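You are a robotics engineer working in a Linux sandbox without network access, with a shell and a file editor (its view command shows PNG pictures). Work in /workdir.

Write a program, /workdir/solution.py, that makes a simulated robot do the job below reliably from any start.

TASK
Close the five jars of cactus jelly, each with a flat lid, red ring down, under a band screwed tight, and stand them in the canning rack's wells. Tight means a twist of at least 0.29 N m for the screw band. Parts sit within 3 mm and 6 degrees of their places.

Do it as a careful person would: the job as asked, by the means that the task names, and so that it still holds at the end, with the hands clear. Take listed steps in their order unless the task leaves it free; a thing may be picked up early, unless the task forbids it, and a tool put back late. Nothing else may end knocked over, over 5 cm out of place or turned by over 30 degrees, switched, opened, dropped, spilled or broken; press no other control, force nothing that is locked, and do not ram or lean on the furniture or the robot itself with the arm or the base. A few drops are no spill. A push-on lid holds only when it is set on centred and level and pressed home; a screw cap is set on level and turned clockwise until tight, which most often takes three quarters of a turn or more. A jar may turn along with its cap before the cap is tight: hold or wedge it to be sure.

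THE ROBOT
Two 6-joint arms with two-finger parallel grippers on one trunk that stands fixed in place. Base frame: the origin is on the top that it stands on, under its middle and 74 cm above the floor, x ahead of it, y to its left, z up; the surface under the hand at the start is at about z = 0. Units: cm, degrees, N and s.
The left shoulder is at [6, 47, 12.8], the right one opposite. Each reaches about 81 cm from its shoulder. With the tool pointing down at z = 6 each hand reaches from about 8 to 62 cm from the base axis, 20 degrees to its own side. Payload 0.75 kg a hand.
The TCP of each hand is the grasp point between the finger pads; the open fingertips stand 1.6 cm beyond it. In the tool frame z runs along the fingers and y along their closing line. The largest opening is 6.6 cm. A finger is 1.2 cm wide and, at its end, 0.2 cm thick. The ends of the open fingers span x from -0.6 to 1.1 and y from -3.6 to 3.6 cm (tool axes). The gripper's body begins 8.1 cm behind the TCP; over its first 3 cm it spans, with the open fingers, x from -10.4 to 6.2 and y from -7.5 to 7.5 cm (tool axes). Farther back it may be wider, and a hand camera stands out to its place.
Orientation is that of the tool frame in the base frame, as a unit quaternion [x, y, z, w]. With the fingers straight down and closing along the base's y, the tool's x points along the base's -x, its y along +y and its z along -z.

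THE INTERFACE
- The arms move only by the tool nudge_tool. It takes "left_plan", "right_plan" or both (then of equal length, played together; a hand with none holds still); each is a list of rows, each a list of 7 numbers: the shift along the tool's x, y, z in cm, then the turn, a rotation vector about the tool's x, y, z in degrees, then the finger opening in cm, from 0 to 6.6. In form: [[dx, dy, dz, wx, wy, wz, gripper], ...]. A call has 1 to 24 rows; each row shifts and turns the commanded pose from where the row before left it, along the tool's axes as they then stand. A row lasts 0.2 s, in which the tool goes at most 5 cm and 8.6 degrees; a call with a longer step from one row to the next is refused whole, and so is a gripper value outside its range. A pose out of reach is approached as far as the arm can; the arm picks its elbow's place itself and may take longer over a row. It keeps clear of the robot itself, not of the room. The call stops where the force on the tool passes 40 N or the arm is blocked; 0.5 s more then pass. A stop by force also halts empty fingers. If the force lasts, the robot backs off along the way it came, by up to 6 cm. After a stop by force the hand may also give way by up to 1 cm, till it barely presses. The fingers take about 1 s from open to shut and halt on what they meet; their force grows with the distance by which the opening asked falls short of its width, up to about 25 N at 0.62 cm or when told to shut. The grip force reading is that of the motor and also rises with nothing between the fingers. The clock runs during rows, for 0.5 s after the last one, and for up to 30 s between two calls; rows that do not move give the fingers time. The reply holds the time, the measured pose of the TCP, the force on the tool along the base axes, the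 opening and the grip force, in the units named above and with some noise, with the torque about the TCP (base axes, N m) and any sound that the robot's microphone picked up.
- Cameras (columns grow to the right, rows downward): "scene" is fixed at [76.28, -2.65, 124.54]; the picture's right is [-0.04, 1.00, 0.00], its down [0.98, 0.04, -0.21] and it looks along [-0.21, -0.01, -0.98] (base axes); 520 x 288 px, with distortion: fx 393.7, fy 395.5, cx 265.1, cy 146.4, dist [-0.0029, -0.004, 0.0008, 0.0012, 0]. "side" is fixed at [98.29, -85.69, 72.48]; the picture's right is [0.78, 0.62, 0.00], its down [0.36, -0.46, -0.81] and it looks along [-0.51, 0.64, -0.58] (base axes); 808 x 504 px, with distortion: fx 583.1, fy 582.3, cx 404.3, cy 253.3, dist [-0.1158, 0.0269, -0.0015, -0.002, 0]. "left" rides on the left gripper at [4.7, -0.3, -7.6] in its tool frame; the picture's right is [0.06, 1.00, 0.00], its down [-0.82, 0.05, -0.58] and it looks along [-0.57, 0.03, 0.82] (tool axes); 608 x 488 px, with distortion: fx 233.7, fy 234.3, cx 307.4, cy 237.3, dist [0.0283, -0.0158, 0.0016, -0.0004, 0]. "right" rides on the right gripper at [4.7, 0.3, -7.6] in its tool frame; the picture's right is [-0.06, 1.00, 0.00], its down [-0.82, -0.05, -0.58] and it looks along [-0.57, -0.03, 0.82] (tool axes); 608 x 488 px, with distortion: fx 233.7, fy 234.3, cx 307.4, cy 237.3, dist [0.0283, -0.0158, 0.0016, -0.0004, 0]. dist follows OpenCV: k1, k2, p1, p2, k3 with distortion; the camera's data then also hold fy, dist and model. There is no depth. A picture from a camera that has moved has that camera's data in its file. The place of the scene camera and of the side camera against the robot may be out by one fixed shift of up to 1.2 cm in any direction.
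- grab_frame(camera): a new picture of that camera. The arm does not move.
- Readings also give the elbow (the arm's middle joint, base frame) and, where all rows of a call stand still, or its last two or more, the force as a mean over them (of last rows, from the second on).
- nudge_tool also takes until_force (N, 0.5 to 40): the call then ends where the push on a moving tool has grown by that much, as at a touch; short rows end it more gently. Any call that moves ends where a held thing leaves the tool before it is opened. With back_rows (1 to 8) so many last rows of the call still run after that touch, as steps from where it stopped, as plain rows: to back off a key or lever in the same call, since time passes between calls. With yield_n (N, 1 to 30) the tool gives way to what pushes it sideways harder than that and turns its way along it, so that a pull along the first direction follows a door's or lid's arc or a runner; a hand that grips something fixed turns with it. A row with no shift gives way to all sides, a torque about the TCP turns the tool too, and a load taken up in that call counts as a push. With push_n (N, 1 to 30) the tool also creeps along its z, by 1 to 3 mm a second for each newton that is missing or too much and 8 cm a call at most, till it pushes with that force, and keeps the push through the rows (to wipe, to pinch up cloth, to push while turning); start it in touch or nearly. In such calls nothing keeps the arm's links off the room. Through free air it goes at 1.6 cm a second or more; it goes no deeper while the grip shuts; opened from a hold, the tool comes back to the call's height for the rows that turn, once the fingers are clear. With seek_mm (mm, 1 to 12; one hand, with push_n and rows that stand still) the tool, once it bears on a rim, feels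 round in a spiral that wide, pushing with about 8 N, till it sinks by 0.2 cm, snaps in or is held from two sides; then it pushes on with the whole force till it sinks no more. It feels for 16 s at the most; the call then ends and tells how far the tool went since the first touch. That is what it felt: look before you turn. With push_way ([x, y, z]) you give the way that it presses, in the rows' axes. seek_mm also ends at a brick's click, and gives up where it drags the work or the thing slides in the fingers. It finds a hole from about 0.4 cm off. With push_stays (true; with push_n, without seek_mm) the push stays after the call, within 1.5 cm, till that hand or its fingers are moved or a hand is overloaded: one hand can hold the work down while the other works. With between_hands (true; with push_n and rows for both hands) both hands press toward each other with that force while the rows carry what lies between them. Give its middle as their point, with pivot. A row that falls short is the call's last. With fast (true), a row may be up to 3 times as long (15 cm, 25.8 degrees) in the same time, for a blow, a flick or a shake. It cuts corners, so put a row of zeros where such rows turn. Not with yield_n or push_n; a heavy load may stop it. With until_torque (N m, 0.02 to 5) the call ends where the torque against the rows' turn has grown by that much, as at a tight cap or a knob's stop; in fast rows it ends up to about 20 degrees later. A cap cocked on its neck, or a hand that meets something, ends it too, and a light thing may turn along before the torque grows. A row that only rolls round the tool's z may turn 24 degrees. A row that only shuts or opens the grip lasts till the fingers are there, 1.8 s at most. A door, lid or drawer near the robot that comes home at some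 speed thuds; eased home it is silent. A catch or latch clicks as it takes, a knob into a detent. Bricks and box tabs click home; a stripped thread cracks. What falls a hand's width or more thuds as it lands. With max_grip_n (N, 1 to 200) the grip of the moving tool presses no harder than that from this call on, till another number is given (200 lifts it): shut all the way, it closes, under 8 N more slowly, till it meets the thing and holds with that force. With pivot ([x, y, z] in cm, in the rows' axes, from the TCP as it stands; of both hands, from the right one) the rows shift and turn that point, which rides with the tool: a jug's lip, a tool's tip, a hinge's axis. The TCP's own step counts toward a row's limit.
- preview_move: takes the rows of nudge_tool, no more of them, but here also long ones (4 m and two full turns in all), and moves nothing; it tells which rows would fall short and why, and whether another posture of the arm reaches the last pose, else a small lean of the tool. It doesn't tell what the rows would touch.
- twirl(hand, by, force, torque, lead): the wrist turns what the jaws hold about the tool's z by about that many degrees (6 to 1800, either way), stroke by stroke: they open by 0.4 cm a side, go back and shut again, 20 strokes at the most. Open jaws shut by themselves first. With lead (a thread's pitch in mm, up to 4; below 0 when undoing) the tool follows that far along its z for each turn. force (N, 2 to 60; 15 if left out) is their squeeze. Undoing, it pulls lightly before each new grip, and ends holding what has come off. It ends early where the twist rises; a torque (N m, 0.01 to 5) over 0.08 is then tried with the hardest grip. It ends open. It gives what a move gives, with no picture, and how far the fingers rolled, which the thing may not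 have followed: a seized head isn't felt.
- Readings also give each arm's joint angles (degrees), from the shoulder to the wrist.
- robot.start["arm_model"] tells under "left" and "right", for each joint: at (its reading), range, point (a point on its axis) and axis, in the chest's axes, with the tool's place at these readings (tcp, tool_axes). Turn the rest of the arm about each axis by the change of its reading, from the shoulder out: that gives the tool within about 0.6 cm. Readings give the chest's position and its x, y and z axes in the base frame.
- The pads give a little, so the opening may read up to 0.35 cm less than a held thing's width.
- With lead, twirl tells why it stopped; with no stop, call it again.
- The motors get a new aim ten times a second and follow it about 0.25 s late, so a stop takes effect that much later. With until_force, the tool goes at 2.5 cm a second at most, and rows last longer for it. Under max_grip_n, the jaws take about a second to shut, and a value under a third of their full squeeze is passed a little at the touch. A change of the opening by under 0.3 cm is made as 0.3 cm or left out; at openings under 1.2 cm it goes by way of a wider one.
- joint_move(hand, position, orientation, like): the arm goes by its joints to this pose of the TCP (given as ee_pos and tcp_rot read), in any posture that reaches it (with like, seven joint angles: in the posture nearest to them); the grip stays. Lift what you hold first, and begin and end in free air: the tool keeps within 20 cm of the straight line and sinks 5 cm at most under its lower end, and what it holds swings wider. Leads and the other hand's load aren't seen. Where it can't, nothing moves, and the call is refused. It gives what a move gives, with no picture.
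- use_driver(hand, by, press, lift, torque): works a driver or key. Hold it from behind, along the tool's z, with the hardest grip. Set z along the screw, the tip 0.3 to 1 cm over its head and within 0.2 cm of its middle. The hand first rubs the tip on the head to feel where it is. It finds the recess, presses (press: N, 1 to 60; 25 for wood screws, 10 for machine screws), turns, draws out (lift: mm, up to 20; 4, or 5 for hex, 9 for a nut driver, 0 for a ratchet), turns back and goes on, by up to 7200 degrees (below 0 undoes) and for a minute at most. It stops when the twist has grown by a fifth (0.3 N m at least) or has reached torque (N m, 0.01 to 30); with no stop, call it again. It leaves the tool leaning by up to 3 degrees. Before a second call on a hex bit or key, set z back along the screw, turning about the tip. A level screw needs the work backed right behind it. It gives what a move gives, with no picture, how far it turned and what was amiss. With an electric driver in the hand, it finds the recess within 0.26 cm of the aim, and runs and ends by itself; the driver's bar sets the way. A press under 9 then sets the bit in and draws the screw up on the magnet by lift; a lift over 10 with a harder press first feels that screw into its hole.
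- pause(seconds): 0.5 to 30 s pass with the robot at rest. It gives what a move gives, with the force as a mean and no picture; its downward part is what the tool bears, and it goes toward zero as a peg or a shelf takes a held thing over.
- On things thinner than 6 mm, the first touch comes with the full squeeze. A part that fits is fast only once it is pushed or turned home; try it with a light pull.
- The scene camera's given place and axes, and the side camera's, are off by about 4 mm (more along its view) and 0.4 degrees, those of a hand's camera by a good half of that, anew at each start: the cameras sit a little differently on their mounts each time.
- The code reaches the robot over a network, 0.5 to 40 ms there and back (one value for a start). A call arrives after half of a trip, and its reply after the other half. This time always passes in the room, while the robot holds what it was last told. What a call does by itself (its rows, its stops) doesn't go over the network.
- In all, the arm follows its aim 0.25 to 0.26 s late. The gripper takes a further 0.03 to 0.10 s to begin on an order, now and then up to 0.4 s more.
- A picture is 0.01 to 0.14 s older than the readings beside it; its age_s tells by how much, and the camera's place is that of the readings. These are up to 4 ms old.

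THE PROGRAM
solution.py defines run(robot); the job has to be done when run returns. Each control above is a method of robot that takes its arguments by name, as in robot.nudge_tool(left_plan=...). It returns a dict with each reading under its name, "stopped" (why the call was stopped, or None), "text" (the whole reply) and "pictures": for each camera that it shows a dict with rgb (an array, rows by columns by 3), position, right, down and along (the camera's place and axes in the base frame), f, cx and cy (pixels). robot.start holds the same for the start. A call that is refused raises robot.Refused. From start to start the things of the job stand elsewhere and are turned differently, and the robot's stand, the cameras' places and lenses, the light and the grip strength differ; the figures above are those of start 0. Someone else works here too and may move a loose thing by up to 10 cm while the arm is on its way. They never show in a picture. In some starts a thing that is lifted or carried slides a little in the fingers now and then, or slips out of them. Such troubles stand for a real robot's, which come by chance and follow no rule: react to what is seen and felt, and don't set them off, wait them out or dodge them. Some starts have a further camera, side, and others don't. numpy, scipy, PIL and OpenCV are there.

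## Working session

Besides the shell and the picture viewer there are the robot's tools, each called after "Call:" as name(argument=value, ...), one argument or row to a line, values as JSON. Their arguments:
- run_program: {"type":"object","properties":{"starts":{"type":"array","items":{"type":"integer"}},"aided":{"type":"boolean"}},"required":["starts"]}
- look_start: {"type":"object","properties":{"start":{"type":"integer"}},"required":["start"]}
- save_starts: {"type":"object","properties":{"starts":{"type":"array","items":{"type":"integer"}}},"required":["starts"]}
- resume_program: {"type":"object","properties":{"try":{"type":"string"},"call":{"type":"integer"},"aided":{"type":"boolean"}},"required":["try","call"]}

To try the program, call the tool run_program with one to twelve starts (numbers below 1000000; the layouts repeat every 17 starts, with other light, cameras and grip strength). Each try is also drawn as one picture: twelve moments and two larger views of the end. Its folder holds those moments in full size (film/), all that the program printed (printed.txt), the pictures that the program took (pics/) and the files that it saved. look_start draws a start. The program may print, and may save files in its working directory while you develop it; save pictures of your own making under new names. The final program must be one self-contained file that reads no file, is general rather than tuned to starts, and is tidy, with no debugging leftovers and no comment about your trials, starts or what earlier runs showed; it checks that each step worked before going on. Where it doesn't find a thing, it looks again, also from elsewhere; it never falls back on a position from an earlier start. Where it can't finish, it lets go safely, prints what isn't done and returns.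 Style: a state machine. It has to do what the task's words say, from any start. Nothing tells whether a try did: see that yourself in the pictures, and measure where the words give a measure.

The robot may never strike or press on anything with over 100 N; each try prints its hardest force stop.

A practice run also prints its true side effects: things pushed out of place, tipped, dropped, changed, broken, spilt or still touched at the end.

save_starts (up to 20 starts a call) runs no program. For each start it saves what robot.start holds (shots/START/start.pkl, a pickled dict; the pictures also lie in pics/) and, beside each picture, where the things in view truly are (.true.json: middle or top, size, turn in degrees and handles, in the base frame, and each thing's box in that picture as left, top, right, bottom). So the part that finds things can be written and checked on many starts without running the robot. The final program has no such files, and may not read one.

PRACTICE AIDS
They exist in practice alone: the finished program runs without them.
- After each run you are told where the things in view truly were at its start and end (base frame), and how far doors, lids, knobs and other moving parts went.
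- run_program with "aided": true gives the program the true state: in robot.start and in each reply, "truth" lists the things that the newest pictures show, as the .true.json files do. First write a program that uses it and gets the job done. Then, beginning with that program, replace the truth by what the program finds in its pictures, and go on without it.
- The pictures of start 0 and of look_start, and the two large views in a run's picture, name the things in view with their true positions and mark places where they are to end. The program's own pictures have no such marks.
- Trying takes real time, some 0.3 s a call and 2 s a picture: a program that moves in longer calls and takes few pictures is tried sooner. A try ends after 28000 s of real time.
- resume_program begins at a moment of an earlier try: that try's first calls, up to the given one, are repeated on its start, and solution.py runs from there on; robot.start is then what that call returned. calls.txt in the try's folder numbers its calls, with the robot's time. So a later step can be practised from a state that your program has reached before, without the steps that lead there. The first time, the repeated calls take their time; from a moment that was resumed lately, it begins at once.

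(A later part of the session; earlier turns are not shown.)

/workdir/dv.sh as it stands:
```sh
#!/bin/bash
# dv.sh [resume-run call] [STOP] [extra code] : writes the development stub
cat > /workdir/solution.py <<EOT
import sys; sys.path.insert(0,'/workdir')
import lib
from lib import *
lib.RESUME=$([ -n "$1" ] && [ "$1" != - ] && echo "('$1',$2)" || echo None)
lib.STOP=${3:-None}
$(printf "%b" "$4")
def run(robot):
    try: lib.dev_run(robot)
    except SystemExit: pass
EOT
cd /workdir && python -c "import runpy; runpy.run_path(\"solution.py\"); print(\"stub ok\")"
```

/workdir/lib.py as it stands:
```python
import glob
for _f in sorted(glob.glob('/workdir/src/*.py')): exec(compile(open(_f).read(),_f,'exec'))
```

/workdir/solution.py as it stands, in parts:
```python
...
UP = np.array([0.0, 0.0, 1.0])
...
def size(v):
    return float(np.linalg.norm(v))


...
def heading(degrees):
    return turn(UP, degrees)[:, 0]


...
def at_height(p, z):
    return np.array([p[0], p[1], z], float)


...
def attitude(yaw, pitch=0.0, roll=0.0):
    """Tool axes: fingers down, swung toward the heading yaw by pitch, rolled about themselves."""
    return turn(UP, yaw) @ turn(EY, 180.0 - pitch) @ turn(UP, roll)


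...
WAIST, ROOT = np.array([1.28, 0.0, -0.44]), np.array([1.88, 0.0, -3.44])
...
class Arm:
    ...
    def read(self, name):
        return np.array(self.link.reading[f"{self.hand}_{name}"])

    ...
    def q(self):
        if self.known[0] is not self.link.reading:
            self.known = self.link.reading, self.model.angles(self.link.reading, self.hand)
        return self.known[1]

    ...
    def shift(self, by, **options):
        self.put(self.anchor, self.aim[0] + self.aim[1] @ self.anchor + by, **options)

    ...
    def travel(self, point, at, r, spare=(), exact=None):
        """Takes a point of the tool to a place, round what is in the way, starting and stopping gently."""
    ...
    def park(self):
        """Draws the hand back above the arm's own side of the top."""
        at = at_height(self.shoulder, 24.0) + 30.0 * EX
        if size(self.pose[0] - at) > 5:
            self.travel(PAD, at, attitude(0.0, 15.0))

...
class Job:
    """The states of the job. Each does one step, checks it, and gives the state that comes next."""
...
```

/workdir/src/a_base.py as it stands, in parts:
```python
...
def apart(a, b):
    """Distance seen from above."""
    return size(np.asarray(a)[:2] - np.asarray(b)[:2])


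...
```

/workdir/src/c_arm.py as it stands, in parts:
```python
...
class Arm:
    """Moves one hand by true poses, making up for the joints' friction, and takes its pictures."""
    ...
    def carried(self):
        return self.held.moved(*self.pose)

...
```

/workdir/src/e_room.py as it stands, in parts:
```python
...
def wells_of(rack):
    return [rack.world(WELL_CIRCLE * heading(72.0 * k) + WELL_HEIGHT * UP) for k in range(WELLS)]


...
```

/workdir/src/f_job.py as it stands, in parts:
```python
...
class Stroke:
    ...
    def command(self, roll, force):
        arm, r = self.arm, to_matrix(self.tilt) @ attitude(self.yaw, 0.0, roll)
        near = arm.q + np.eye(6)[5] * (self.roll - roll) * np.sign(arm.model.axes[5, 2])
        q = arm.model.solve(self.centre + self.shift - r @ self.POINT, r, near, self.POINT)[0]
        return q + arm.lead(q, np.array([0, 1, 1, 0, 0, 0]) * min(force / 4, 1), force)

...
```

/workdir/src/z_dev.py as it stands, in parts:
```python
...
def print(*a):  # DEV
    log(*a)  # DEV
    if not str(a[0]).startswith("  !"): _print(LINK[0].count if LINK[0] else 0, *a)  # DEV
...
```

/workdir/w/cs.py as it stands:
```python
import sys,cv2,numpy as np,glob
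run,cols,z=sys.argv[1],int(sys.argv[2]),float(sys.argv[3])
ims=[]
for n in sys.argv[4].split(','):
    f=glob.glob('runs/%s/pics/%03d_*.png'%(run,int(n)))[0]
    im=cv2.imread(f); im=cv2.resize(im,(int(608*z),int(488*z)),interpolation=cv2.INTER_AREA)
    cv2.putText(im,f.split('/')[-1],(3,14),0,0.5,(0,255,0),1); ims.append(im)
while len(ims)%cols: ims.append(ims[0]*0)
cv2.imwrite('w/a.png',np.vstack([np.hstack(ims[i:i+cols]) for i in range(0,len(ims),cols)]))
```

```bash
cd /workdir; python w/cs.py 134_start286 3 0.8 977,979,981,988,991,953 && cp w/a.png w/b.png; python w/cs.py 134_start282 3 0.8 1026,1028,1030,1033,1036,997; ls runs/134_start286/film runs/134_start282/film; for n in 977 979 981 988 991; do cat runs/134_start286/pics/${n}_left.json | cut -c1-150; echo; done;  for n in 1026 1028 1030 1033 1036; do cat runs/134_start282/pics/${n}_left.json | cut -c1-150; echo; done
```

```text
runs/134_start282/film:
00_0s.png
01_51s.png
02_107s.png
03_163s.png
04_257s.png
05_404s.png
06_624s.png
07_768s.png
08_949s.png
09_1174s.png
10_1445s.png
11_1708s.png

runs/134_start286/film:
00_0s.png
01_52s.png
02_96s.png
03_150s.png
04_235s.png
05_370s.png
06_517s.png
07_710s.png
08_874s.png
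09_1081s.png
10_1262s.png
11_1513s.png
{"position": [35.78, 14.08, 23.51], "right": [0.7567, 0.6531, 0.0277], "down": [0.3581, -0.4497, 0.8182], "along": [0.5468, -0.6093, -0.5743], "f": 23

{"position": [36.09, 14.08, 23.87], "right": [0.7499, 0.6611, 0.0232], "down": [0.37, -0.4482, 0.8138], "along": [0.5483, -0.6017, -0.5808], "f": 233.

{"position": [49.37, 4.72, 17.78], "right": [0.7097, 0.7036, 0.0359], "down": [0.202, -0.2521, 0.9463], "along": [0.6748, -0.6644, -0.3211], "f": 233.

{"position": [30.62, 12.04, 15.63], "right": [0.3259, 0.9452, 0.0149], "down": [-0.2748, 0.0797, 0.9582], "along": [0.9046, -0.3164, 0.2858], "f": 233

{"position": [33.78, 11.0, 14.11], "right": [0.3156, 0.9486, 0.0244], "down": [-0.2801, 0.0685, 0.9575], "along": [0.9066, -0.309, 0.2873], "f": 233.7

{"position": [33.58, 17.36, 23.69], "right": [0.6848, 0.728, -0.0324], "down": [0.4418, -0.3793, 0.813], "along": [0.5797, -0.571, -0.5814], "f": 233.

{"position": [33.5, 17.54, 23.68], "right": [0.6915, 0.7218, -0.0292], "down": [0.4392, -0.388, 0.8102], "along": [0.5735, -0.5731, -0.5853], "f": 233

{"position": [47.98, 6.84, 17.6], "right": [0.6575, 0.752, -0.0463], "down": [0.2911, -0.1969, 0.9362], "along": [0.6949, -0.6291, -0.3485], "f": 233.

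{"position": [28.47, 15.55, 16.24], "right": [0.2254, 0.9728, -0.053], "down": [-0.1137, 0.0803, 0.9903], "along": [0.9676, -0.2172, 0.1287], "f": 233

{"position": [32.22, 14.5, 13.71], "right": [0.232, 0.9709, -0.0599], "down": [-0.1238, 0.0905, 0.9882], "along": [0.9649, -0.2218, 0.1412], "f": 233.
```

View /workdir/w/b.png

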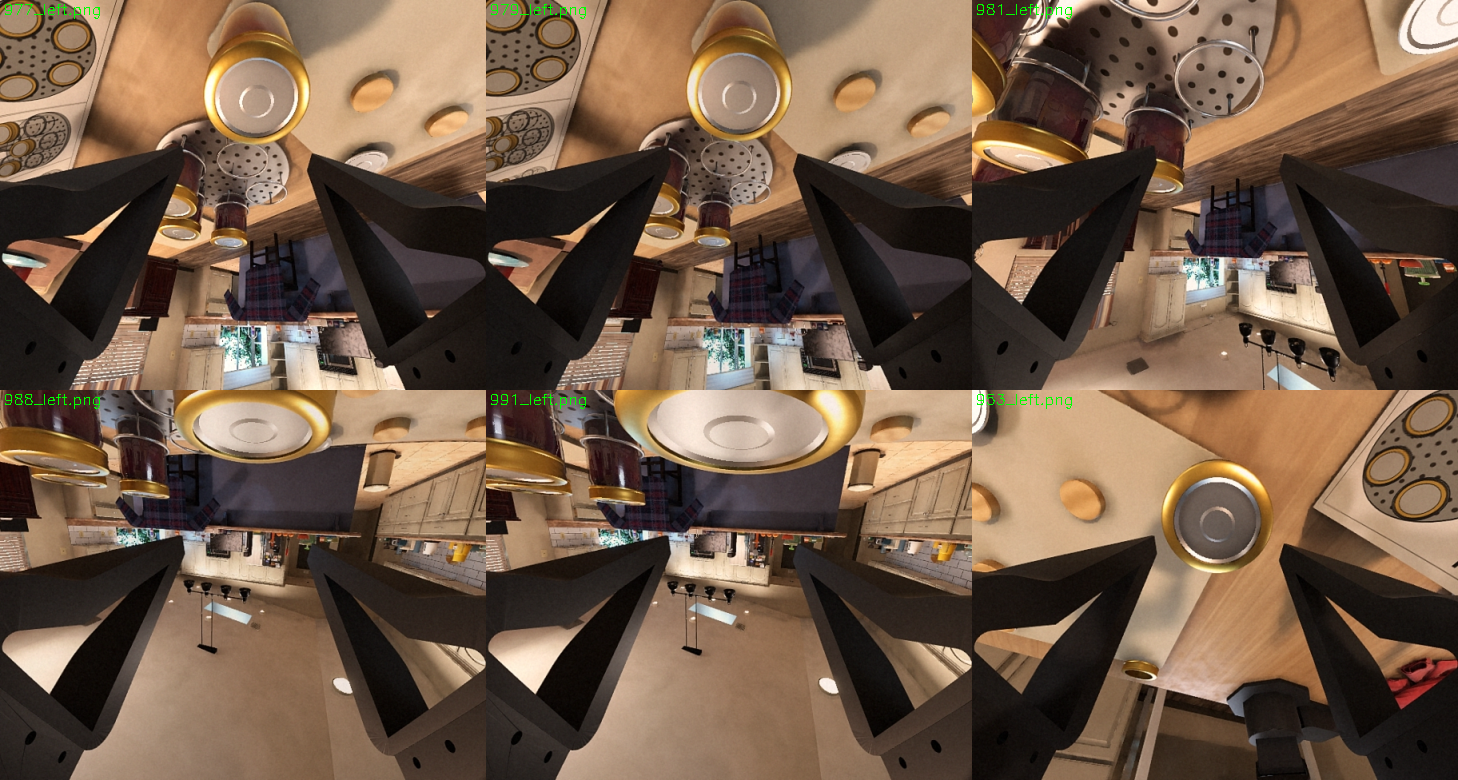

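View /workdir/w/a.png

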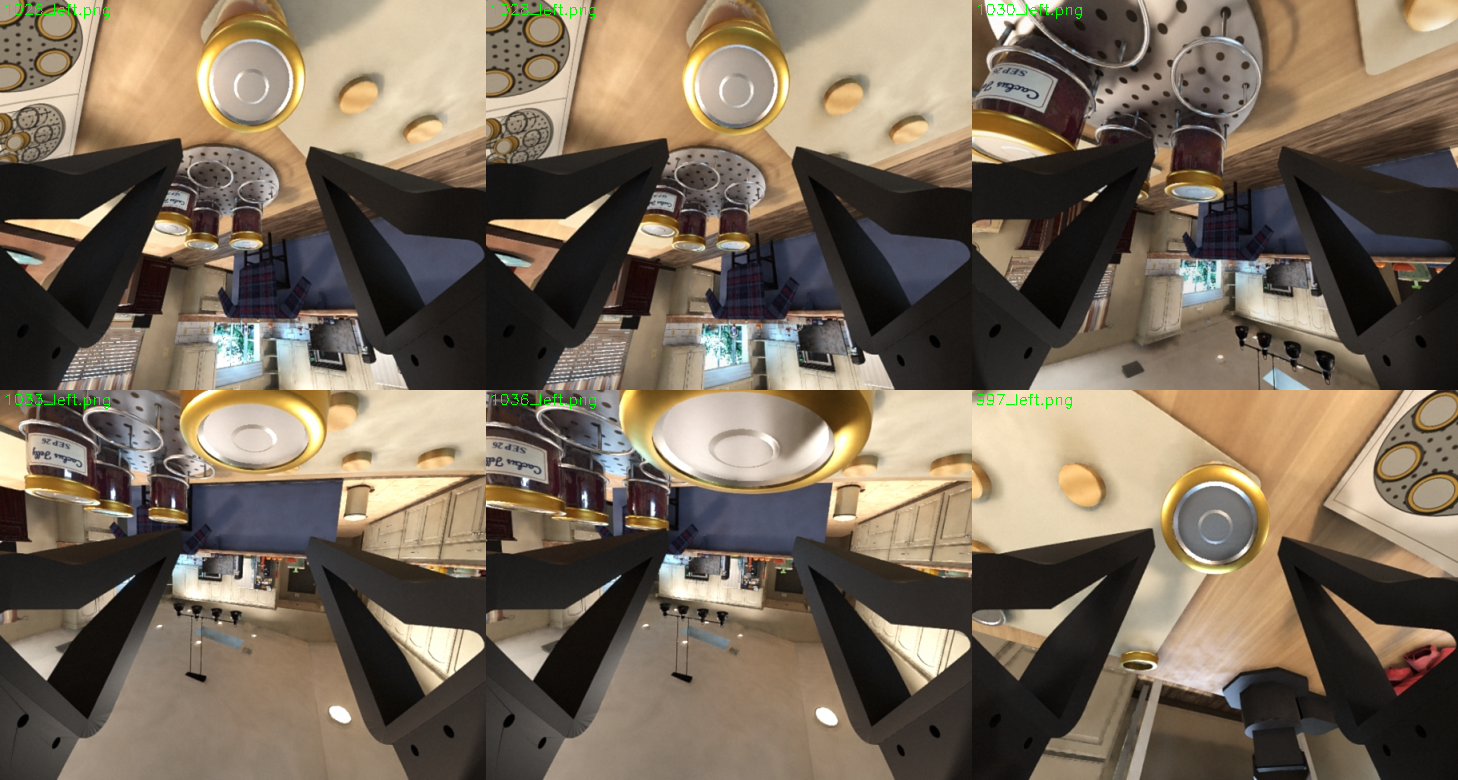

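```bash
cd /workdir; cat > w/t1.py <<'EOF'
import sys; sys.path.insert(0,'/workdir')
import lib
from lib import *
def run(robot):
    job = Job(robot); LINK[0] = job.link
    job.right.park(); job.left.park()
    arm = job.left
    import builtins
    P = builtins.print
    P("shoulder", arm.shoulder)
    way = heading(-30)
    for dist, pitch in ((66,62),(69,70),(71,70),(71,75),(73,75),(74,75)):
        at = at_height(arm.shoulder + dist * way, 17.0)
        r = attitude(-30, pitch)
        try:
            arm.travel(ROOT, at, r)
            out = []
            for dz, step in ((-2.3, 0.3), (2.3, 0.5), (-2.3, 0.3), (4.5, 0.7)):
                arm.shift(dz * UP, step=step, learn=False)
                out.append((round(arm.q[2]), round(size(arm.read("contact_force")))))
            for d in (-1.0, 1.0):
                arm.shift(d * way, step=0.3, learn=False)
                out.append((round(arm.q[2]), round(size(arm.read("contact_force")))))
            P(dist, pitch, arm.q.round(), out)
        except Trouble as t:
            P(dist, pitch, arm.q.round(), "TROUBLE", t, arm.read("contact_force"))
    try: arm.park()
    except Trouble as t: P(t)
EOF
cp w/t1.py solution.py
```

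```text
(no output)
```

Call:
run_program(
  starts=[286,282],
)

```text
start 286: the program ran to its end; ended at 69 s after 31 calls; force stops 0; side effects: none; picture: runs/135_start286/film.png
truly, at the start (base frame, cm): canning rack middle [52.3, -9.3, 1.9], turned 90.0 degrees; jelly jar middle [66.2, -43.1, 5.8], turned 3.0 degrees; flat lid middle [65.0, 10.9, 2.4], turned 93.0 degrees; jelly jar middle [38.0, -39.9, 5.8], turned 80.0 degrees; flat lid middle [64.5, 21.3, 2.4], turned 93.0 degrees; jelly jar middle [62.5, -32.6, 5.8], turned -13.0 degrees; flat lid middle [63.9, 31.7, 2.4], turned 93.0 degrees; jelly jar middle [46.1, -50.8, 5.8], turned -35.0 degrees; flat lid middle [63.4, 42.1, 2.4], turned 93.0 degrees; jelly jar middle [50.7, -29.7, 5.8], turned 139.0 degrees; flat lid middle [53.8, 15.5, 2.4], turned 93.0 degrees; screw band middle [43.0, 9.8, 1.8], turned 93.0 degrees; screw band middle [42.5, 20.2, 1.8], turned 93.0 degrees; screw band middle [38.8, 31.3, 1.8], turned -64.0 degrees; screw band middle [39.7, 46.2, 1.6], turned 138.0 degrees; screw band middle [53.9, 41.8, 1.8], turned -169.0 degrees
truly, at the end (base frame, cm): canning rack middle [52.3, -9.3, 1.9], turned 90.0 degrees; jelly jar middle [66.2, -43.1, 5.8], turned 3.0 degrees; flat lid middle [65.0, 10.9, 2.4], turned 93.0 degrees; jelly jar middle [38.0, -39.9, 5.8], turned 80.0 degrees; flat lid middle [64.5, 21.3, 2.4], turned 93.0 degrees; jelly jar middle [62.5, -32.6, 5.8], turned -13.0 degrees; flat lid middle [63.9, 31.7, 2.4], turned 93.0 degrees; jelly jar middle [46.1, -50.8, 5.8], turned -35.0 degrees; flat lid middle [63.4, 42.1, 2.4], turned 93.0 degrees; jelly jar middle [50.7, -29.7, 5.8], turned 139.0 degrees; flat lid middle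 [53.8, 15.5, 2.4], turned 93.0 degrees; screw band middle [43.0, 9.8, 1.8], turned 93.0 degrees; screw band middle [42.5, 20.2, 1.8], turned 93.0 degrees; screw band middle [38.8, 31.3, 1.8], turned -64.0 degrees; screw band middle [39.7, 46.2, 1.6], turned 138.0 degrees; screw band middle [53.9, 41.8, 1.8], turned -169.0 degrees
shoulder [ 6.01 47.01 12.8 ]
66 62 [30. 37. 63.  0. 19. -0.] [(67, 5), (65, 5), (67, 4), (62, 5), (66, 15), (63, 13)]
69 70 [30. 37. 63.  0. 19. -0.] TROUBLE the left hand does not reach [66. 13. 17.] [-11.5   5.2  -2.3]
71 70 [30. 47. 47.  1. 16. -1.] [(52, 3), (50, 5), (52, 4), (47, 7), (52, 19), (47, 16)]
71 75 [30. 47. 47.  1. 16. -1.] TROUBLE the left hand does not reach [67. 12. 17.] [-14.8   7.   -1.9]
73 75 [30. 53. 39. -1. 14.  1.] [(44, 4), (42, 6), (44, 5), (38, 4), (46, 21), (39, 19)]
74 75 [30. 57. 31. -5. 16.  6.] [(38, 4), (34, 5), (37, 4), (31, 4), (40, 22), (31, 18)]

start 282: the program ran to its end; ended at 70 s after 31 calls; force stops 0; side effects: none; picture: runs/135_start282/film.png
truly, at the start (base frame, cm): canning rack middle [54.2, -10.1, 1.9], turned -92.0 degrees; jelly jar middle [51.4, -40.3, 5.8], turned -9.0 degrees; flat lid middle [62.5, 12.6, 2.4], turned 89.0 degrees; jelly jar middle [66.1, -33.6, 5.8], turned -104.0 degrees; flat lid middle [62.7, 23.0, 2.4], turned 89.0 degrees; jelly jar middle [50.6, -28.2, 5.8], turned -177.0 degrees; flat lid middle [62.8, 33.4, 2.4], turned 89.0 degrees; jelly jar middle [48.5, -52.7, 5.8], turned -41.0 degrees; flat lid middle [63.0, 43.8, 2.4], turned 89.0 degrees; jelly jar middle [39.7, -29.9, 5.8], turned 45.0 degrees; flat lid middle [51.6, 18.0, 2.4], turned 89.0 degrees; screw band middle [40.5, 12.9, 1.8], turned 89.0 degrees; screw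 band middle [37.3, 22.1, 1.8], turned -100.0 degrees; screw band middle [51.7, 30.5, 1.8], turned 68.0 degrees; screw band middle [37.9, 46.8, 1.7], turned 27.0 degrees; screw band middle [53.0, 42.6, 1.8], turned -62.0 degrees
truly, at the end (base frame, cm): canning rack middle [54.2, -10.1, 1.9], turned -92.0 degrees; jelly jar middle [51.4, -40.3, 5.8], turned -9.0 degrees; flat lid middle [62.5, 12.6, 2.4], turned 89.0 degrees; jelly jar middle [66.1, -33.6, 5.8], turned -104.0 degrees; flat lid middle [62.7, 23.0, 2.4], turned 89.0 degrees; jelly jar middle [50.6, -28.2, 5.8], turned -177.0 degrees; flat lid middle [62.8, 33.4, 2.4], turned 89.0 degrees; jelly jar middle [48.5, -52.7, 5.8], turned -41.0 degrees; flat lid middle [63.0, 43.8, 2.4], turned 89.0 degrees; jelly jar middle [39.7, -29.9, 5.8], turned 45.0 degrees; flat lid middle [51.6, 18.0, 2.4], turned 89.0 degrees; screw band middle [40.5, 12.9, 1.8], turned 89.0 degrees; screw band middle [37.3, 22.1, 1.8], turned -100.0 degrees; screw band middle [51.7, 30.5, 1.8], turned 68.0 degrees; screw band middle [37.9, 46.8, 1.7], turned 27.0 degrees; screw band middle [53.0, 42.6, 1.8], turned -62.0 degrees
shoulder [ 5.99 46.98 12.81]
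66 62 [30. 36. 62.  1. 19. -1.] [(67, 4), (65, 5), (67, 5), (63, 6), (67, 15), (62, 14)]
69 70 [30. 36. 62.  1. 19. -1.] TROUBLE the left hand does not reach [66. 12. 17.] [-12.3   7.4  -0.8]
71 70 [30. 48. 46.  0. 16. -0.] [(51, 5), (49, 5), (52, 3), (46, 5), (52, 18), (46, 12)]
71 75 [30. 48. 46.  0. 16. -0.] TROUBLE the left hand does not reach [67. 11. 17.] [-10.1   5.9  -0.8]
73 75 [30. 53. 39. -2. 13.  2.] [(45, 3), (42, 5), (44, 4), (39, 6), (46, 21), (39, 20)]
74 75 [30. 57. 31. -6. 15.  7.] [(38, 6), (35, 8), (37, 5), (31, 4), (39, 16), (31, 18)]
```

```bash
cd /workdir; cp w/clean_134.py solution.py; python - <<'EOF'
import cv2
im=cv2.imread('runs/134_start286/film/11_1513s.png'); print(im.shape)
h,w=im.shape[:2]
c=im[int(h*0.25):int(h*0.85), int(w*0.33):int(w*0.72)]
cv2.imwrite('w/a.png', cv2.resize(c,None,fx=4,fy=4,interpolation=cv2.INTER_CUBIC))
EOF
grep -n "ROOT\b" src/b_vision.py src/d_find.py | head; grep -n "^BULK\|^PAD\|^WAIST\|^HEEL\|^BLADE\|^TIP\|^ROOT" -A3 src/b_vision.py | head -40
```

```text
(400, 640, 3)
src/b_vision.py:40:WAIST, ROOT = np.array([1.28, 0.0, -0.44]), np.array([1.88, 0.0, -3.44])
9:BULK = {"lid": (3.36, 0.3), "band": (3.7, 1.65), "jar": (3.4, 9.6), "closed jar": (3.7, 10.02), "lying jar": (3.4, 9.6),
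10-        "lying closed jar": (3.5, 10.02), "puck": (1.8, 1.3), "plate": (12.3, 0.8), "well": (3.95, 3.85), "arm's foot": (7.5, 17.0)}
11-
12-# The edges of each part, from the middle of its top: radius, height, rounding (of a wall: its length),
--
36:TIP_Z, TIP_FRONT, TIP_BACK, TIP_THICK = 1.56, -0.09, 0.88, 0.21
37-FRONT_EDGE, BACK_EDGE = np.array([-1.09, 0.30, -3.0]), np.array([0.30, 0.64, -1.5])
38:PAD, HEEL = np.array([0.4, 0.0, TIP_Z]), np.array([TIP_BACK, 0.0, TIP_Z])
39-# The open fingertips are too close for a jar, but the fingers' back edges spread: here they fit its neck, and its band.
40:WAIST, ROOT = np.array([1.28, 0.0, -0.44]), np.array([1.88, 0.0, -3.44])
41:BLADE = np.array([1.44, 0.0, -1.25])  # and here its body, when it lies
42-
43-
44-def jelly_share(colours):
```

View /workdir/w/a.png

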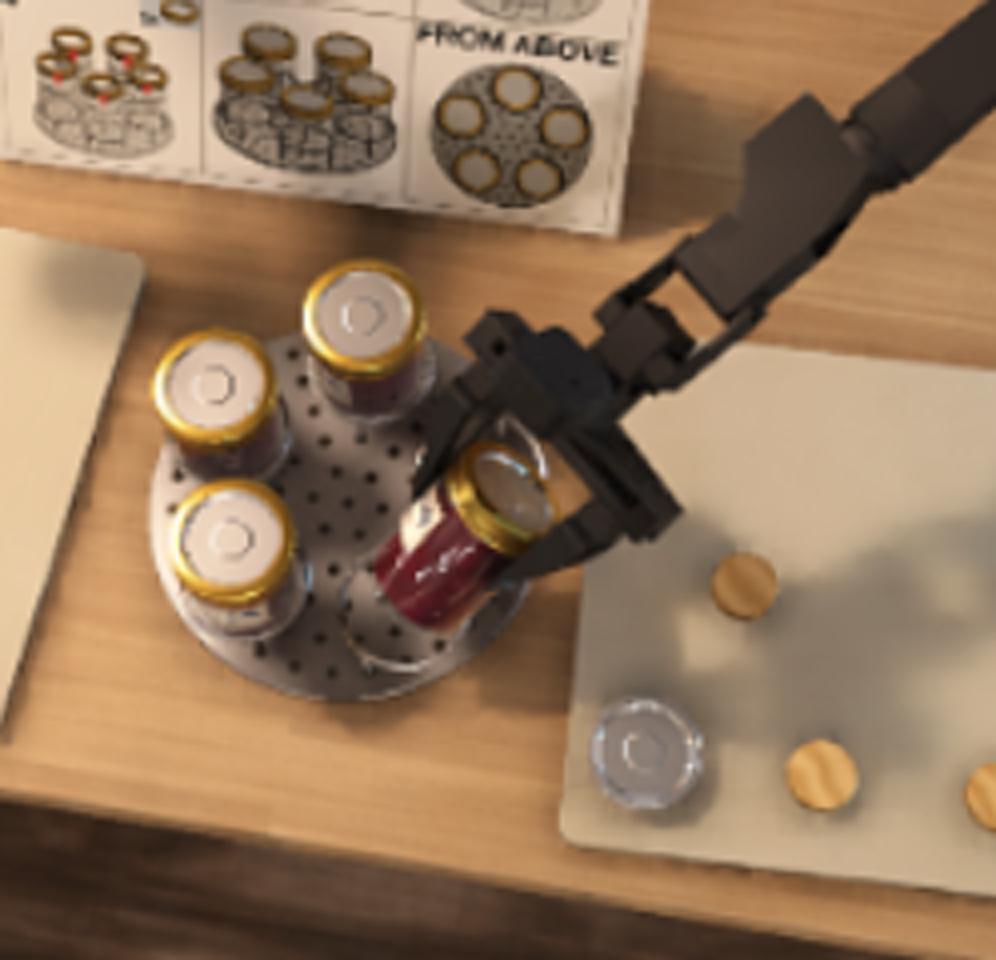

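```bash
cd /workdir; cat > w/far.py <<'EOF'
import lib, builtins
from lib import *
_plan, _play = Job.plan, Arm.play
def plan(self, closed_jar=None, stands_in=None):
    p = _plan(self, closed_jar, stands_in)
    if closed_jar is None or self.stowed: return p
    far = [m for m in p if m[2] is self.left]
    far = max(far, key=lambda m: apart(wells_of(self.room.rack)[m[1]], self.left.shoulder))
    lib.log("forced", far[1], far[3], wells_of(self.room.rack)[far[1]], apart(wells_of(self.room.rack)[far[1]], self.left.shoulder))
    return [far]
def play(self, rows, **o):
    t0 = self.link.reading["t"]
    try: _play(self, rows, **o)
    finally:
        if self.held and self.held.kind == "closed jar":
            lib.log("   ~", len(rows), "dt %.1f" % (self.link.reading["t"] - t0), "q", self.q, "foot", self.carried.foot, "F", self.read("contact_force"), "w %.2f" % self.width, "lag", self.command[0] - self.read("ee_pos"))
Job.plan, Arm.play = plan, play
EOF
./dv.sh - - 'lambda job, name: len(job.stowed) > 0 or job.troubles > 2' "exec(open('/workdir/w/far.py').read())"
```

```text
stub ok
```

Call:
run_program(
  starts=[286,282],
  aided=true,
)

```text
start 286: the program ran to its end; ended at 445 s after 272 calls; force stops 0; side effects: none; picture: runs/136_start286/film.png
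truly, at the start (base frame, cm): canning rack middle [52.3, -9.3, 1.9], turned 90.0 degrees; jelly jar middle [66.2, -43.1, 5.8], turned 3.0 degrees; flat lid middle [65.0, 10.9, 2.4], turned 93.0 degrees; jelly jar middle [38.0, -39.9, 5.8], turned 80.0 degrees; flat lid middle [64.5, 21.3, 2.4], turned 93.0 degrees; jelly jar middle [62.5, -32.6, 5.8], turned -13.0 degrees; flat lid middle [63.9, 31.7, 2.4], turned 93.0 degrees; jelly jar middle [46.1, -50.8, 5.8], turned -35.0 degrees; flat lid middle [63.4, 42.1, 2.4], turned 93.0 degrees; jelly jar middle [50.7, -29.7, 5.8], turned 139.0 degrees; flat lid middle [53.8, 15.5, 2.4], turned 93.0 degrees; screw band middle [43.0, 9.8, 1.8], turned 93.0 degrees; screw band middle [42.5, 20.2, 1.8], turned 93.0 degrees; screw band middle [38.8, 31.3, 1.8], turned -64.0 degrees; screw band middle [39.7, 46.2, 1.6], turned 138.0 degrees; screw band middle [53.9, 41.8, 1.8], turned -169.0 degrees
truly, at the end (base frame, cm): canning rack middle [52.3, -9.3, 1.9], turned 90.0 degrees; jelly jar middle [66.2, -43.1, 5.8], turned 3.0 degrees; flat lid middle [65.0, 10.9, 2.4], turned 93.0 degrees; jelly jar middle [38.0, -39.9, 5.8], turned 80.0 degrees; flat lid middle [64.5, 21.3, 2.4], turned 93.0 degrees; jelly jar middle [62.5, -32.6, 5.8], turned -13.0 degrees; flat lid middle [63.9, 31.7, 2.4], turned 93.0 degrees; jelly jar middle [46.1, -50.8, 5.8], turned -35.0 degrees; flat lid middle [63.4, 42.1, 2.4], turned 93.0 degrees; jelly jar middle [59.1, -4.6, 5.6], turned 85.0 degrees; flat lid middle [59.1, -4.5, 10.4], turned 9.0 degrees; screw band middle [50.6, 29.4, 1.8], turned 122.0 degrees; screw band middle [59.1, -4.6, 10.0], turned -82.0 degrees; screw band middle [38.8, 31.3, 1.8], turned -64.0 degrees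; screw band middle [39.7, 46.2, 1.6], turned 138.0 degrees; screw band middle [53.9, 41.8, 1.8], turned -169.0 degrees
226 Band 1 has taken a twist of 0.46 N m.

start 282: the program ran to its end; ended at 429 s after 264 calls; force stops 0; side effects: none; picture: runs/136_start282/film.png
truly, at the start (base frame, cm): canning rack middle [54.2, -10.1, 1.9], turned -92.0 degrees; jelly jar middle [51.4, -40.3, 5.8], turned -9.0 degrees; flat lid middle [62.5, 12.6, 2.4], turned 89.0 degrees; jelly jar middle [66.1, -33.6, 5.8], turned -104.0 degrees; flat lid middle [62.7, 23.0, 2.4], turned 89.0 degrees; jelly jar middle [50.6, -28.2, 5.8], turned -177.0 degrees; flat lid middle [62.8, 33.4, 2.4], turned 89.0 degrees; jelly jar middle [48.5, -52.7, 5.8], turned -41.0 degrees; flat lid middle [63.0, 43.8, 2.4], turned 89.0 degrees; jelly jar middle [39.7, -29.9, 5.8], turned 45.0 degrees; flat lid middle [51.6, 18.0, 2.4], turned 89.0 degrees; screw band middle [40.5, 12.9, 1.8], turned 89.0 degrees; screw band middle [37.3, 22.1, 1.8], turned -100.0 degrees; screw band middle [51.7, 30.5, 1.8], turned 68.0 degrees; screw band middle [37.9, 46.8, 1.7], turned 27.0 degrees; screw band middle [53.0, 42.6, 1.8], turned -62.0 degrees
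truly, at the end (base frame, cm): canning rack middle [54.2, -10.1, 1.9], turned -92.0 degrees; jelly jar middle [51.4, -40.3, 5.8], turned -9.0 degrees; flat lid middle [62.5, 12.6, 2.4], turned 89.0 degrees; jelly jar middle [66.1, -33.6, 5.8], turned -104.0 degrees; flat lid middle [62.7, 22.9, 2.4], turned 89.0 degrees; jelly jar middle [57.2, -2.4, 5.6], turned 126.0 degrees; flat lid middle [62.8, 33.3, 2.4], turned 89.0 degrees; jelly jar middle [48.5, -52.7, 5.8], turned -41.0 degrees; flat lid middle [63.0, 43.7, 2.4], turned 89.0 degrees; jelly jar middle [39.7, -29.9, 5.8], turned 45.0 degrees; flat lid middle [57.2, -2.5, 10.4], turned 10.0 degrees; screw band middle [40.1, 34.5, 1.8], turned 113.0 degrees; screw band middle [57.2, -2.4, 10.0], turned 92.0 degrees; screw band middle [51.7, 30.4, 1.8], turned 68.0 degrees; screw band middle [37.8, 46.8, 1.7], turned 27.0 degrees; screw band middle [53.0, 42.6, 1.8], turned -62.0 degrees
221 Band 1 has taken a twist of 0.44 N m.
```

```bash
cd /workdir; cp w/clean_134.py solution.py; for s in 286 282; do echo == $s; grep -n "forced" runs/136_start$s/log.txt | head -2; grep "calibrated\| plan" runs/136_start$s/log.txt | cut -c1-260; sed -n '/== take_closed_jar/,$p' runs/136_start$s/log.txt | cut -c1-220; done
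```

```text
== 286
110:231 forced 1 70.0 [59.32 -4.3   3.65] 73.98934132692447
136:270 forced 1 75.0 [59.25 -4.27  3.65] 73.91922638249972
26 calibrated left 52 [-0.75  0.35  0.43  1.51 -0.37  4.23  0.44 -0.14  0.63  0.12 -0.02 -0.04 -0.17 -0.27 -0.08] [0.26 0.31 0.27 0.26 0.31] 5 -34.5
50 calibrated right 37 [ 0.1   0.09 -0.32  0.41 -0.68 -1.12  0.17 -0.02  0.07  0.02  0.05  0.04 -0.08  0.17 -0.02] [0.24 0.13 0.18 0.14 0.12] 5 -36.0
52 plan [('0.90', 1, 'l', 70), ('0.25', 3, 'l', 54), ('0.48', 0, 'r', 54), ('0.25', 3, 'l', 54), ('0.17', 4, 'r', 32), ('0.27', 3, 'l', 54), ('0.56', 2, 'l', 44)]
231 plan [('0.90', 1, 'l', 70), ('0.25', 3, 'l', 54), ('0.48', 0, 'r', 54), ('0.25', 3, 'l', 54), ('0.17', 4, 'r', 32), ('0.27', 3, 'l', 54), ('0.56', 2, 'l', 44)]
270 plan [('0.00', 1, 'l', 75), ('0.26', 3, 'l', 54), ('0.47', 0, 'r', 54), ('0.26', 3, 'l', 54), ('0.18', 4, 'r', 32), ('0.27', 3, 'l', 54), ('0.55', 2, 'l', 44)]
231 == take_closed_jar t 368 real 521
233 well 1 [59.25 -4.27  3.65] moved [-0.07  0.03  0.  ] [-0.03  0.02 -0.03] {0: 0.65, 1: 0.47, 4: 0.41}
237 closed [ 0.23 -0.19 -0.12] q 0.50 0.82
240 closed [-0.08 -0.02 -0.02] q 0.50 0.79
248 at [-0.07  0.    0.02] [ 0.5 -1.7  3.3]
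250    ~ 8 dt 2.2 q [  58.19   20.24  106.8  -105.6    39.57  120.82] foot [42.01  9.06  4.97] F [ -0.3  -0.7 -10.9] w 6.27 lag [ 0.4  -0.02  2.4 ]
250 == stow t 400 real 560
250   ! little room left 0.51
250 route 9.0 False 4 0.72
251    ~ 7 dt 4.8 q [ 58.12  16.02 104.39 -97.3   38.39 110.22] foot [42.04  9.11  8.92] F [  0.6  -0.2 -10.2] w 6.27 lag [ 0.08 -0.09  2.4 ]
252    ~ 21 dt 4.8 q [ 51.6   34.03  72.22 -48.11  28.42  51.4 ] foot [47.87  3.27  6.92] F [-8.6  9.8 -4.4] w 6.27 lag [0.53 0.04 1.13]
253    ~ 21 dt 4.7 q [44.67 52.41 40.62 -0.5  17.43 -5.58] foot [58.34 -3.24  8.76] F [-15.   12.9  -5.4] w 6.27 lag [0.44 0.32 1.95]
254    ~ 7 dt 2.0 q [44.68 58.39 32.86 -0.9  18.46 -4.6 ] foot [59.37 -4.34  6.94] F [-17.1  16.2  -5.4] w 6.27 lag [0.05 0.12 1.77]
255    ~ 6 dt 1.8 q [44.69 58.89 36.74 -1.01 14.46 -5.1 ] foot [59.32 -4.13  4.31] F [ 3.9 -3.4 -0.9] w 6.27 lag [-0.13 -0.16  1.09]
256    ~ 1 dt 0.7 q [44.69 58.87 36.79 -0.74 14.11 -4.93] foot [59.31 -4.26  4.38] F [-8.2  7.4 -7.3] w 6.27 lag [0.15 0.1  3.19]
257    ~ 1 dt 0.8 q [44.7  58.89 36.74 -0.71 14.   -4.9 ] foot [59.32 -4.31  4.43] F [-6.4  6.6 -6.4] w 6.27 lag [0.14 0.08 3.16]
258    ~ 9 dt 2.3 q [44.71 60.27 37.41  0.09 11.2  -6.1 ] foot [59.56 -4.5   2.86] F [ 1.3 -2.4  2.2] w 6.27 lag [-0.17 -0.06  0.34]
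258 probe [ 0.07 -0.07  0.  ] foot [ 0.3  -0.23 -0.79] F [ 1.3 -2.4  2.2] 6.27
259    ~ 9 dt 2.4 q [44.69 62.98 35.85  0.9  10.49 -6.49] foot [59.64 -4.71  0.77] F [-15.9  13.4  -2.9] w 6.27 lag [ 0.17 -0.01  1.87]
259 down [ 0.11 -0.21 -0.03] F [-15.9  13.4  -2.9]
260    ~ 1 dt 0.7 q [44.71 62.81 36.37  0.39 10.48 -6.1 ] foot [59.55 -4.59  0.59] F [ 16.4 -14.5  -4.1] w 6.27 lag [-0.06  0.05  2.66]
268 == inspect_closed_jar t 434 real 625
270 work shows band off 0.24 rise 0.22 lean 1.7
270 top band [59.38 -4.31 10.62] lean 1.7 q 0.61 1.00 | true [59.1, -4.6, 10.0] d [ 0.26  0.3  -0.21] tilt 0
270 plan [('0.00', 1, 'l', 75), ('0.26', 3, 'l', 54), ('0.47', 0, 'r', 54), ('0.26', 3, 'l', 54), ('0.18', 4, 'r', 32), ('0.27', 3, 'l', 54), ('0.55', 2, 'l', 44)]
270 forced 1 75.0 [59.25 -4.27  3.65] 73.91922638249972
272 == next_step t 445 real 642
== 282
111:226 forced 1 62.0 [57.02 -2.38  3.65] 70.9915172052955
139:262 forced 1 62.0 [57.12 -2.45  3.65] 71.11896103586066
26 calibrated left 53 [ 0.47  0.55 -0.1  -1.04 -1.16  0.44 -0.21  0.04  0.68 -0.1  -0.06  0.09  0.07  0.01 -0.01] [0.32 0.24 0.2  0.28 0.2 ] 4 -3.0
50 calibrated right 33 [ 0.88  0.19 -0.2  -1.94 -1.11  1.94 -0.45 -0.08  0.04 -0.14  0.07 -0.01  0.37 -0.06  0.03] [0.13 0.25 0.15 0.13 0.12] 4 -1.5
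52 plan [('0.24', 2, 'l', 54), ('0.29', 0, 'r', 54), ('0.24', 2, 'l', 54), ('0.21', 4, 'r', 44), ('0.24', 2, 'l', 54), ('0.41', 3, 'r', 44), ('0.41', 1, 'l', 62), ('0.55', 2, 'l', 44)]
226 plan [('0.24', 2, 'l', 54), ('0.29', 0, 'r', 54), ('0.24', 2, 'l', 54), ('0.21', 4, 'r', 44), ('0.24', 2, 'l', 54), ('0.41', 3, 'r', 44), ('0.41', 1, 'l', 62), ('0.55', 2, 'l', 44)]
262 plan [('0.44', 2, 'l', 62), ('0.29', 0, 'r', 54), ('0.24', 2, 'l', 54), ('0.21', 4, 'r', 44), ('0.24', 2, 'l', 54), ('0.43', 3, 'r', 32), ('0.43', 1, 'l', 62), ('0.55', 2, 'l', 44)]
226 == take_closed_jar t 360 real 533
228 well 1 [57.12 -2.45  3.65] moved [ 0.1  -0.07  0.  ] [-0.   -0.02  0.08] {0: 0.7, 1: 0.44, 2: 0.46, 3: 0.54}
232 closed [-0.02 -0.05 -0.09] q 0.77 0.82
235 closed [-0.03  0.05 -0.06] q 0.52 0.83
239 at [ 0.06 -0.05  0.07] [ 2.  -1.4  3.6]
241    ~ 8 dt 2.3 q [ 56.24  13.73 113.5  -92.51  36.29 115.79] foot [39.15 12.36  5.  ] F [  0.3   0.2 -10.7] w 6.19 lag [ 0.13 -0.55  2.08]
241 == stow t 387 real 565
241   ! little room left 1.36
241 route 0.0 False 4 0.23
242    ~ 17 dt 4.1 q [ 50.89  33.63  76.03 -57.21  32.32  70.79] foot [48.33  4.2   5.72] F [-8.9  9.9 -4. ] w 6.19 lag [ 0.33 -0.23  1.02]
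243    ~ 17 dt 4.1 q [ 45.63  53.83  38.61 -22.71  28.57  26.57] foot [57.26 -2.38  6.95] F [-12.4  13.4  -5. ] w 6.19 lag [ 0.2  -0.02  1.55]
244    ~ 7 dt 1.9 q [ 45.62  54.7   41.93 -26.2   24.91  30.92] foot [57.19 -2.41  4.3 ] F [ 3.1 -3.3 -0.7] w 6.19 lag [-0.25 -0.36  0.83]
245    ~ 1 dt 0.8 q [ 45.61  54.78  41.38 -24.92  24.99  29.1 ] foot [57.22 -2.51  4.53] F [-7.1  6.  -6.8] w 6.19 lag [ 0.02 -0.26  3.13]
246    ~ 1 dt 0.7 q [ 45.62  54.74  41.42 -25.03  24.93  29.48] foot [57.2  -2.56  4.56] F [ 2.8 -2.5 -5.5] w 6.19 lag [-0.06 -0.09  2.42]
247    ~ 1 dt 0.7 q [ 45.62  54.69  41.9  -25.31  24.49  29.82] foot [57.16 -2.56  4.37] F [  9.1 -10.2  -2.5] w 6.19 lag [-0.09 -0.07  2.18]
248    ~ 1 dt 0.7 q [ 45.61  54.73  41.85 -25.53  24.72  29.79] foot [57.2  -2.45  4.33] F [-1.1  2.4 -5.7] w 6.19 lag [-0.02 -0.21  2.78]
249    ~ 1 dt 0.8 q [ 45.61  54.75  41.51 -25.21  25.04  29.81] foot [57.17 -2.51  4.48] F [-7.1  8.4 -6.8] w 6.19 lag [ 0.04 -0.22  3.1 ]
250    ~ 9 dt 2.3 q [ 45.53  55.54  43.08 -28.22  21.88  32.58] foot [57.43 -2.68  3.11] F [ 0.3 -0.1  2.1] w 6.19 lag [-0.09  0.05 -0.22]
251    ~ 7 dt 1.9 q [ 45.49  56.5   43.93 -29.03  20.52  33.69] foot [57.3  -2.68  1.58] F [ 2.7 -0.8 -0.2] w 6.19 lag [-0.38 -0.33  0.63]
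251 probe [ 0.08 -0.06  0.  ] foot [ 0.18 -0.23 -2.07] F [ 2.7 -0.8 -0.2] 6.19
252    ~ 5 dt 1.6 q [ 45.4   57.54  43.41 -28.98  20.32  33.62] foot [57.38 -2.66  0.7 ] F [-10.5  14.9  -1. ] w 6.19 lag [-0.21 -0.62  1.53]
252 down [ 0.08  0.03 -0.1 ] F [-10.5  14.9  -1. ]
253    ~ 1 dt 0.7 q [ 45.41  57.43  43.75 -29.47  19.98  34.13] foot [57.37 -2.67  0.68] F [ 12.7 -14.1  -4.7] w 6.19 lag [-0.41 -0.43  2.23]
260 == inspect_closed_jar t 417 real 619
262 work shows band off 0.26 rise 0.51 lean 2.1
262 top band [57.14 -2.48 10.91] lean 2.1 q 0.66 1.00 | true [57.2, -2.4, 10.0] d [-0.09 -0.06  0.08] tilt 0
262 plan [('0.44', 2, 'l', 62), ('0.29', 0, 'r', 54), ('0.24', 2, 'l', 54), ('0.21', 4, 'r', 44), ('0.24', 2, 'l', 54), ('0.43', 3, 'r', 32), ('0.43', 1, 'l', 62), ('0.55', 2, 'l', 44)]
262 forced 1 62.0 [57.12 -2.45  3.65] 71.11896103586066
264 == next_step t 429 real 636
```

```bash
cd /workdir; awk 'NR>=940 && NR<=1030 {printf "%s:%.1f%s ", $1,$2-p,($4=="nudge_tool"?"":"G")} {p=$2} END {print ""}' runs/134_start282/calls.txt; echo; awk 'NR>=225 {printf "%s:%.1f%s ", $1,$2-p,($4=="nudge_tool"?"":"G")} {p=$2} END {print ""}' runs/136_start282/calls.txt; cat src/d_find.py; grep -n '"well"' src/b_vision.py
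```

```text
940:0.7 941:0.7 942:0.7 943:0.8 944:1.3 945:1.5 946:1.6 947:1.5 948:1.5 949:1.6 950:1.5 951:1.5 952:1.5 953:1.6 954:1.5 955:1.5 956:1.6 957:1.5 958:1.5 959:1.6 960:1.6 961:1.3 962:1.7 963:2.3 964:0.0G 965:1.7 966:0.0G 967:5.6 968:0.0G 969:5.1 970:0.8 971:0.0G 972:1.8 973:0.7 974:0.0G 975:1.8 976:0.8 977:1.3 978:0.7 979:2.4 980:0.9 981:2.3 982:5.1 983:1.9 984:1.9 985:2.1 986:2.2 987:2.3 988:2.3 989:2.4 990:2.5 991:2.9 992:2.7 993:1.8 994:0.9 995:0.7 996:0.8 997:0.7 998:0.7 999:2.4 1000:1.5 1001:0.7 1002:2.4 1003:1.3 1004:1.6 1005:2.2 1006:4.9 1007:1.4 1008:5.5 1009:2.1 1010:5.3 1011:1.4 1012:1.9 1013:1.3 1014:2.3 1015:4.0 1016:3.9 1017:3.9 1018:1.8 1019:1.3 1020:1.5 1021:0.8 1022:1.5 1023:1.3 1024:0.8 1025:1.3 1026:1.9 1027:1.0 1028:0.9 1029:2.1 1030:2.7 

225:1.6 226:0.1G 227:8.3 228:0.0G 229:5.2 230:0.7 231:0.7 232:0.0G 233:1.9 234:0.7 235:0.0G 236:1.8 237:0.7 238:1.6 239:2.1 240:0.9 241:2.3 242:4.1 243:4.1 244:1.9 245:0.8 246:0.7 247:0.7 248:0.7 249:0.8 250:2.3 251:1.9 252:1.6 253:0.7 254:1.8 255:1.1 256:0.9 257:1.6 258:1.7 259:1.1 260:1.4 261:2.4 262:0.0G 263:9.3 264:0.0G 


# ---------------------------------------------------------------- finding the parts

USUAL_TOP = {"lid": 2.58, "band": 2.65, "jar": 10.6}


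def kind_by_colour(shot, centre, normal=UP):
    red, _, grey = colour_shares(shot, centre, normal, [0.6, 1.4, 2.1])
    _, gold_rim, grey_rim = colour_shares(shot, centre, normal, [3.0, 3.2, 3.4])
    if gold_rim > 0.35:
        return "band"
    if red > 0.12:
        return "jar"
    return "lid" if min(grey, grey_rim) > 0.5 else None


def parts_in(shot, kinds, height, rough=False):
    """The parts of these kinds that a picture shows with their tops near a height. Rough, while its tilt is unknown."""
    found = []
    for centre, score in zip(*round_things(shot, height, 36)):
        kind, distance = kind_by_colour(shot, centre), size(centre - shot.origin)
        if score > 0.45 and kind in kinds:
            part = locate(shot, kind, centre, UP, 1.0, 0.1 * distance if rough else 1.6, 8.0)
            part = part if rough or distance > 30 else locate_tilted(shot, part)
            if part.quality > (0.48 if kind == "jar" else 0.35) and part.shown > 0.4:
                found.append(part)
    return found


def mouth_shows(shot, jar):
    """A jar's mouth has a pale rim or a golden band, while the wood shows through its foot."""
    out, closed = spokes(jar.normal, 36), jar.kind == "lying closed jar"
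    back, radius = (0.85, 3.55) if closed else (0.27, 3.2)
    r, g, b = shot.colours((jar.centre - back * jar.normal + radius * out)[out @ unit(shot.origin - jar.centre) > 0.4]).T
    return np.median(1 - b / (1.6 * g + 6) if closed else b / (r + 15)) if len(r) > 2 else 0.7


def locate_lying(shot, jar, floor, reach):
    """Fits a jar near a guess. One that lies flat is kept on the floor; one that is propped up may be seen by its top."""
    kind, flat = jar.kind, not jar.normal[2]
    face_on = not flat and unit(shot.origin - jar.centre) @ jar.normal > 0.7
    edges, (radius, height) = {"lying jar": "jar", "lying closed jar": "band"}[kind] if face_on else kind, BULK[kind]
    for reach, deep, lean in ((reach, 0.6, 10.0), (0.5, 0.1, 3.0), (0.0, 0.1, 3.0)):
        jar = locate(shot, edges, jar.centre, jar.normal, reach, deep if flat else deep + 0.4 * reach, lean if flat else 1.5 * lean)
        jar.kind = kind
        if flat:
            middle, jar.normal = on_plane(shot, jar.middle, floor + radius), heading(bearing(jar.normal))
            jar.centre = middle + height / 2 * jar.normal
    return jar


def jelly_patches(shot, reach):
    points, pixels = ground_plan(shot, BULK["jar"][0], reach, 2)
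    jelly = cv2.GaussianBlur(np.float32(jelly_share(shot.pick(shot.image, pixels)) > 0.8) * shot.shows(pixels), (0, 0), 6)
    return points[(jelly == cv2.dilate(jelly, np.ones((13, 13)))) & (jelly > 0.2)]


def fallen_jar_at(shot, kind, patch, floor, slants):
    """A patch of jelly is tried as a jar that is turned every way. The slants are given with the heights of its middle."""
    def fit(middle, normal, reach):
        return locate_lying(shot, Part(kind, middle + BULK[kind][1] / 2 * normal, normal), floor, reach)

    fits = [fit(on_plane(shot, patch, height), unit(heading(yaw) + rise * UP), 3.5) for rise, height in slants for yaw in range(0, 360, 20)]
    jar = max(fits, key=lambda fit: fit.quality * fit.shown)
    ways = [jar] if jar.normal[2] > 0.3 else [jar, fit(jar.middle, -jar.normal, 0.6)]
    return max(ways, key=lambda way: mouth_shows(shot, way) + 0.3 * way.quality)


def lying_jars_in(shot, kind, floor):
    """The jars that lie flat, or propped up on something. floor gives the height under a point."""
    found = []
    for patch in jelly_patches(shot, 26):
        jar = fallen_jar_at(shot, kind, patch, floor(patch), [(0.0, BULK["jar"][0])])
        if jar.quality < 0.5:
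            propped = fallen_jar_at(shot, kind, patch, floor(patch), [(0.05, 7.0), (0.5, 5.2), (1.2, 5.6)])
            rests = -1.2 < propped.outline()[:, 2].min() < WELL_HEIGHT + 1.0 and propped.middle[2] > floor(patch) + 4.0
            if rests and propped.lean > 8 and propped.quality > max(jar.quality + 0.08, 0.48) and propped.shown > 0.7:
                jar = propped
        found.append(jar)
    return [jar for jar in found if jar.quality > 0.43 and jar.shown > 0.55]


def on_plane(shot, point, height):
    """Where the line of sight through a point meets a level plane."""
    way = point - shot.origin
    return shot.origin + way * (height - shot.origin[2]) / way[2]


def adjust(arm, shots, kinds):
    """Calibrates an arm by pictures of the parts as they lie."""
    places = {}
    for rough in (True, False):
        arm.model.sightings = []
        for shot in shots:
            arm.place(shot)
            for part in parts_in(shot, kinds, USUAL_TOP[kinds[0]], rough):
                at = on_plane(shot, part.centre, USUAL_TOP[part.kind])
                near = [key for key in places if key[0] == part.kind and apart(places[key], at) < 4.5]
                if part.shown > 0.6 and size(at - shot.origin) < (33 if rough else 38):
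                    arm.note(shot, near[0] if near else (part.kind, at.tobytes()), [np.nan, np.nan, at[2]], part)
            if rough and arm.model.sightings:
                places = arm.model.calibrate()
    if len(arm.model.sightings) < 6:
        raise Trouble(f"the {arm.hand} camera sees too few parts to be calibrated")
    arm.model.calibrate()
10:        "lying closed jar": (3.5, 10.02), "puck": (1.8, 1.3), "plate": (12.3, 0.8), "well": (3.95, 3.85), "arm's foot": (7.5, 17.0)}
27:    "well": [(3.75, 0.0, 0.18, ALL, GREY, 0), (3.75, 0.0, -0.18, ALL, GREY, 0)],
```

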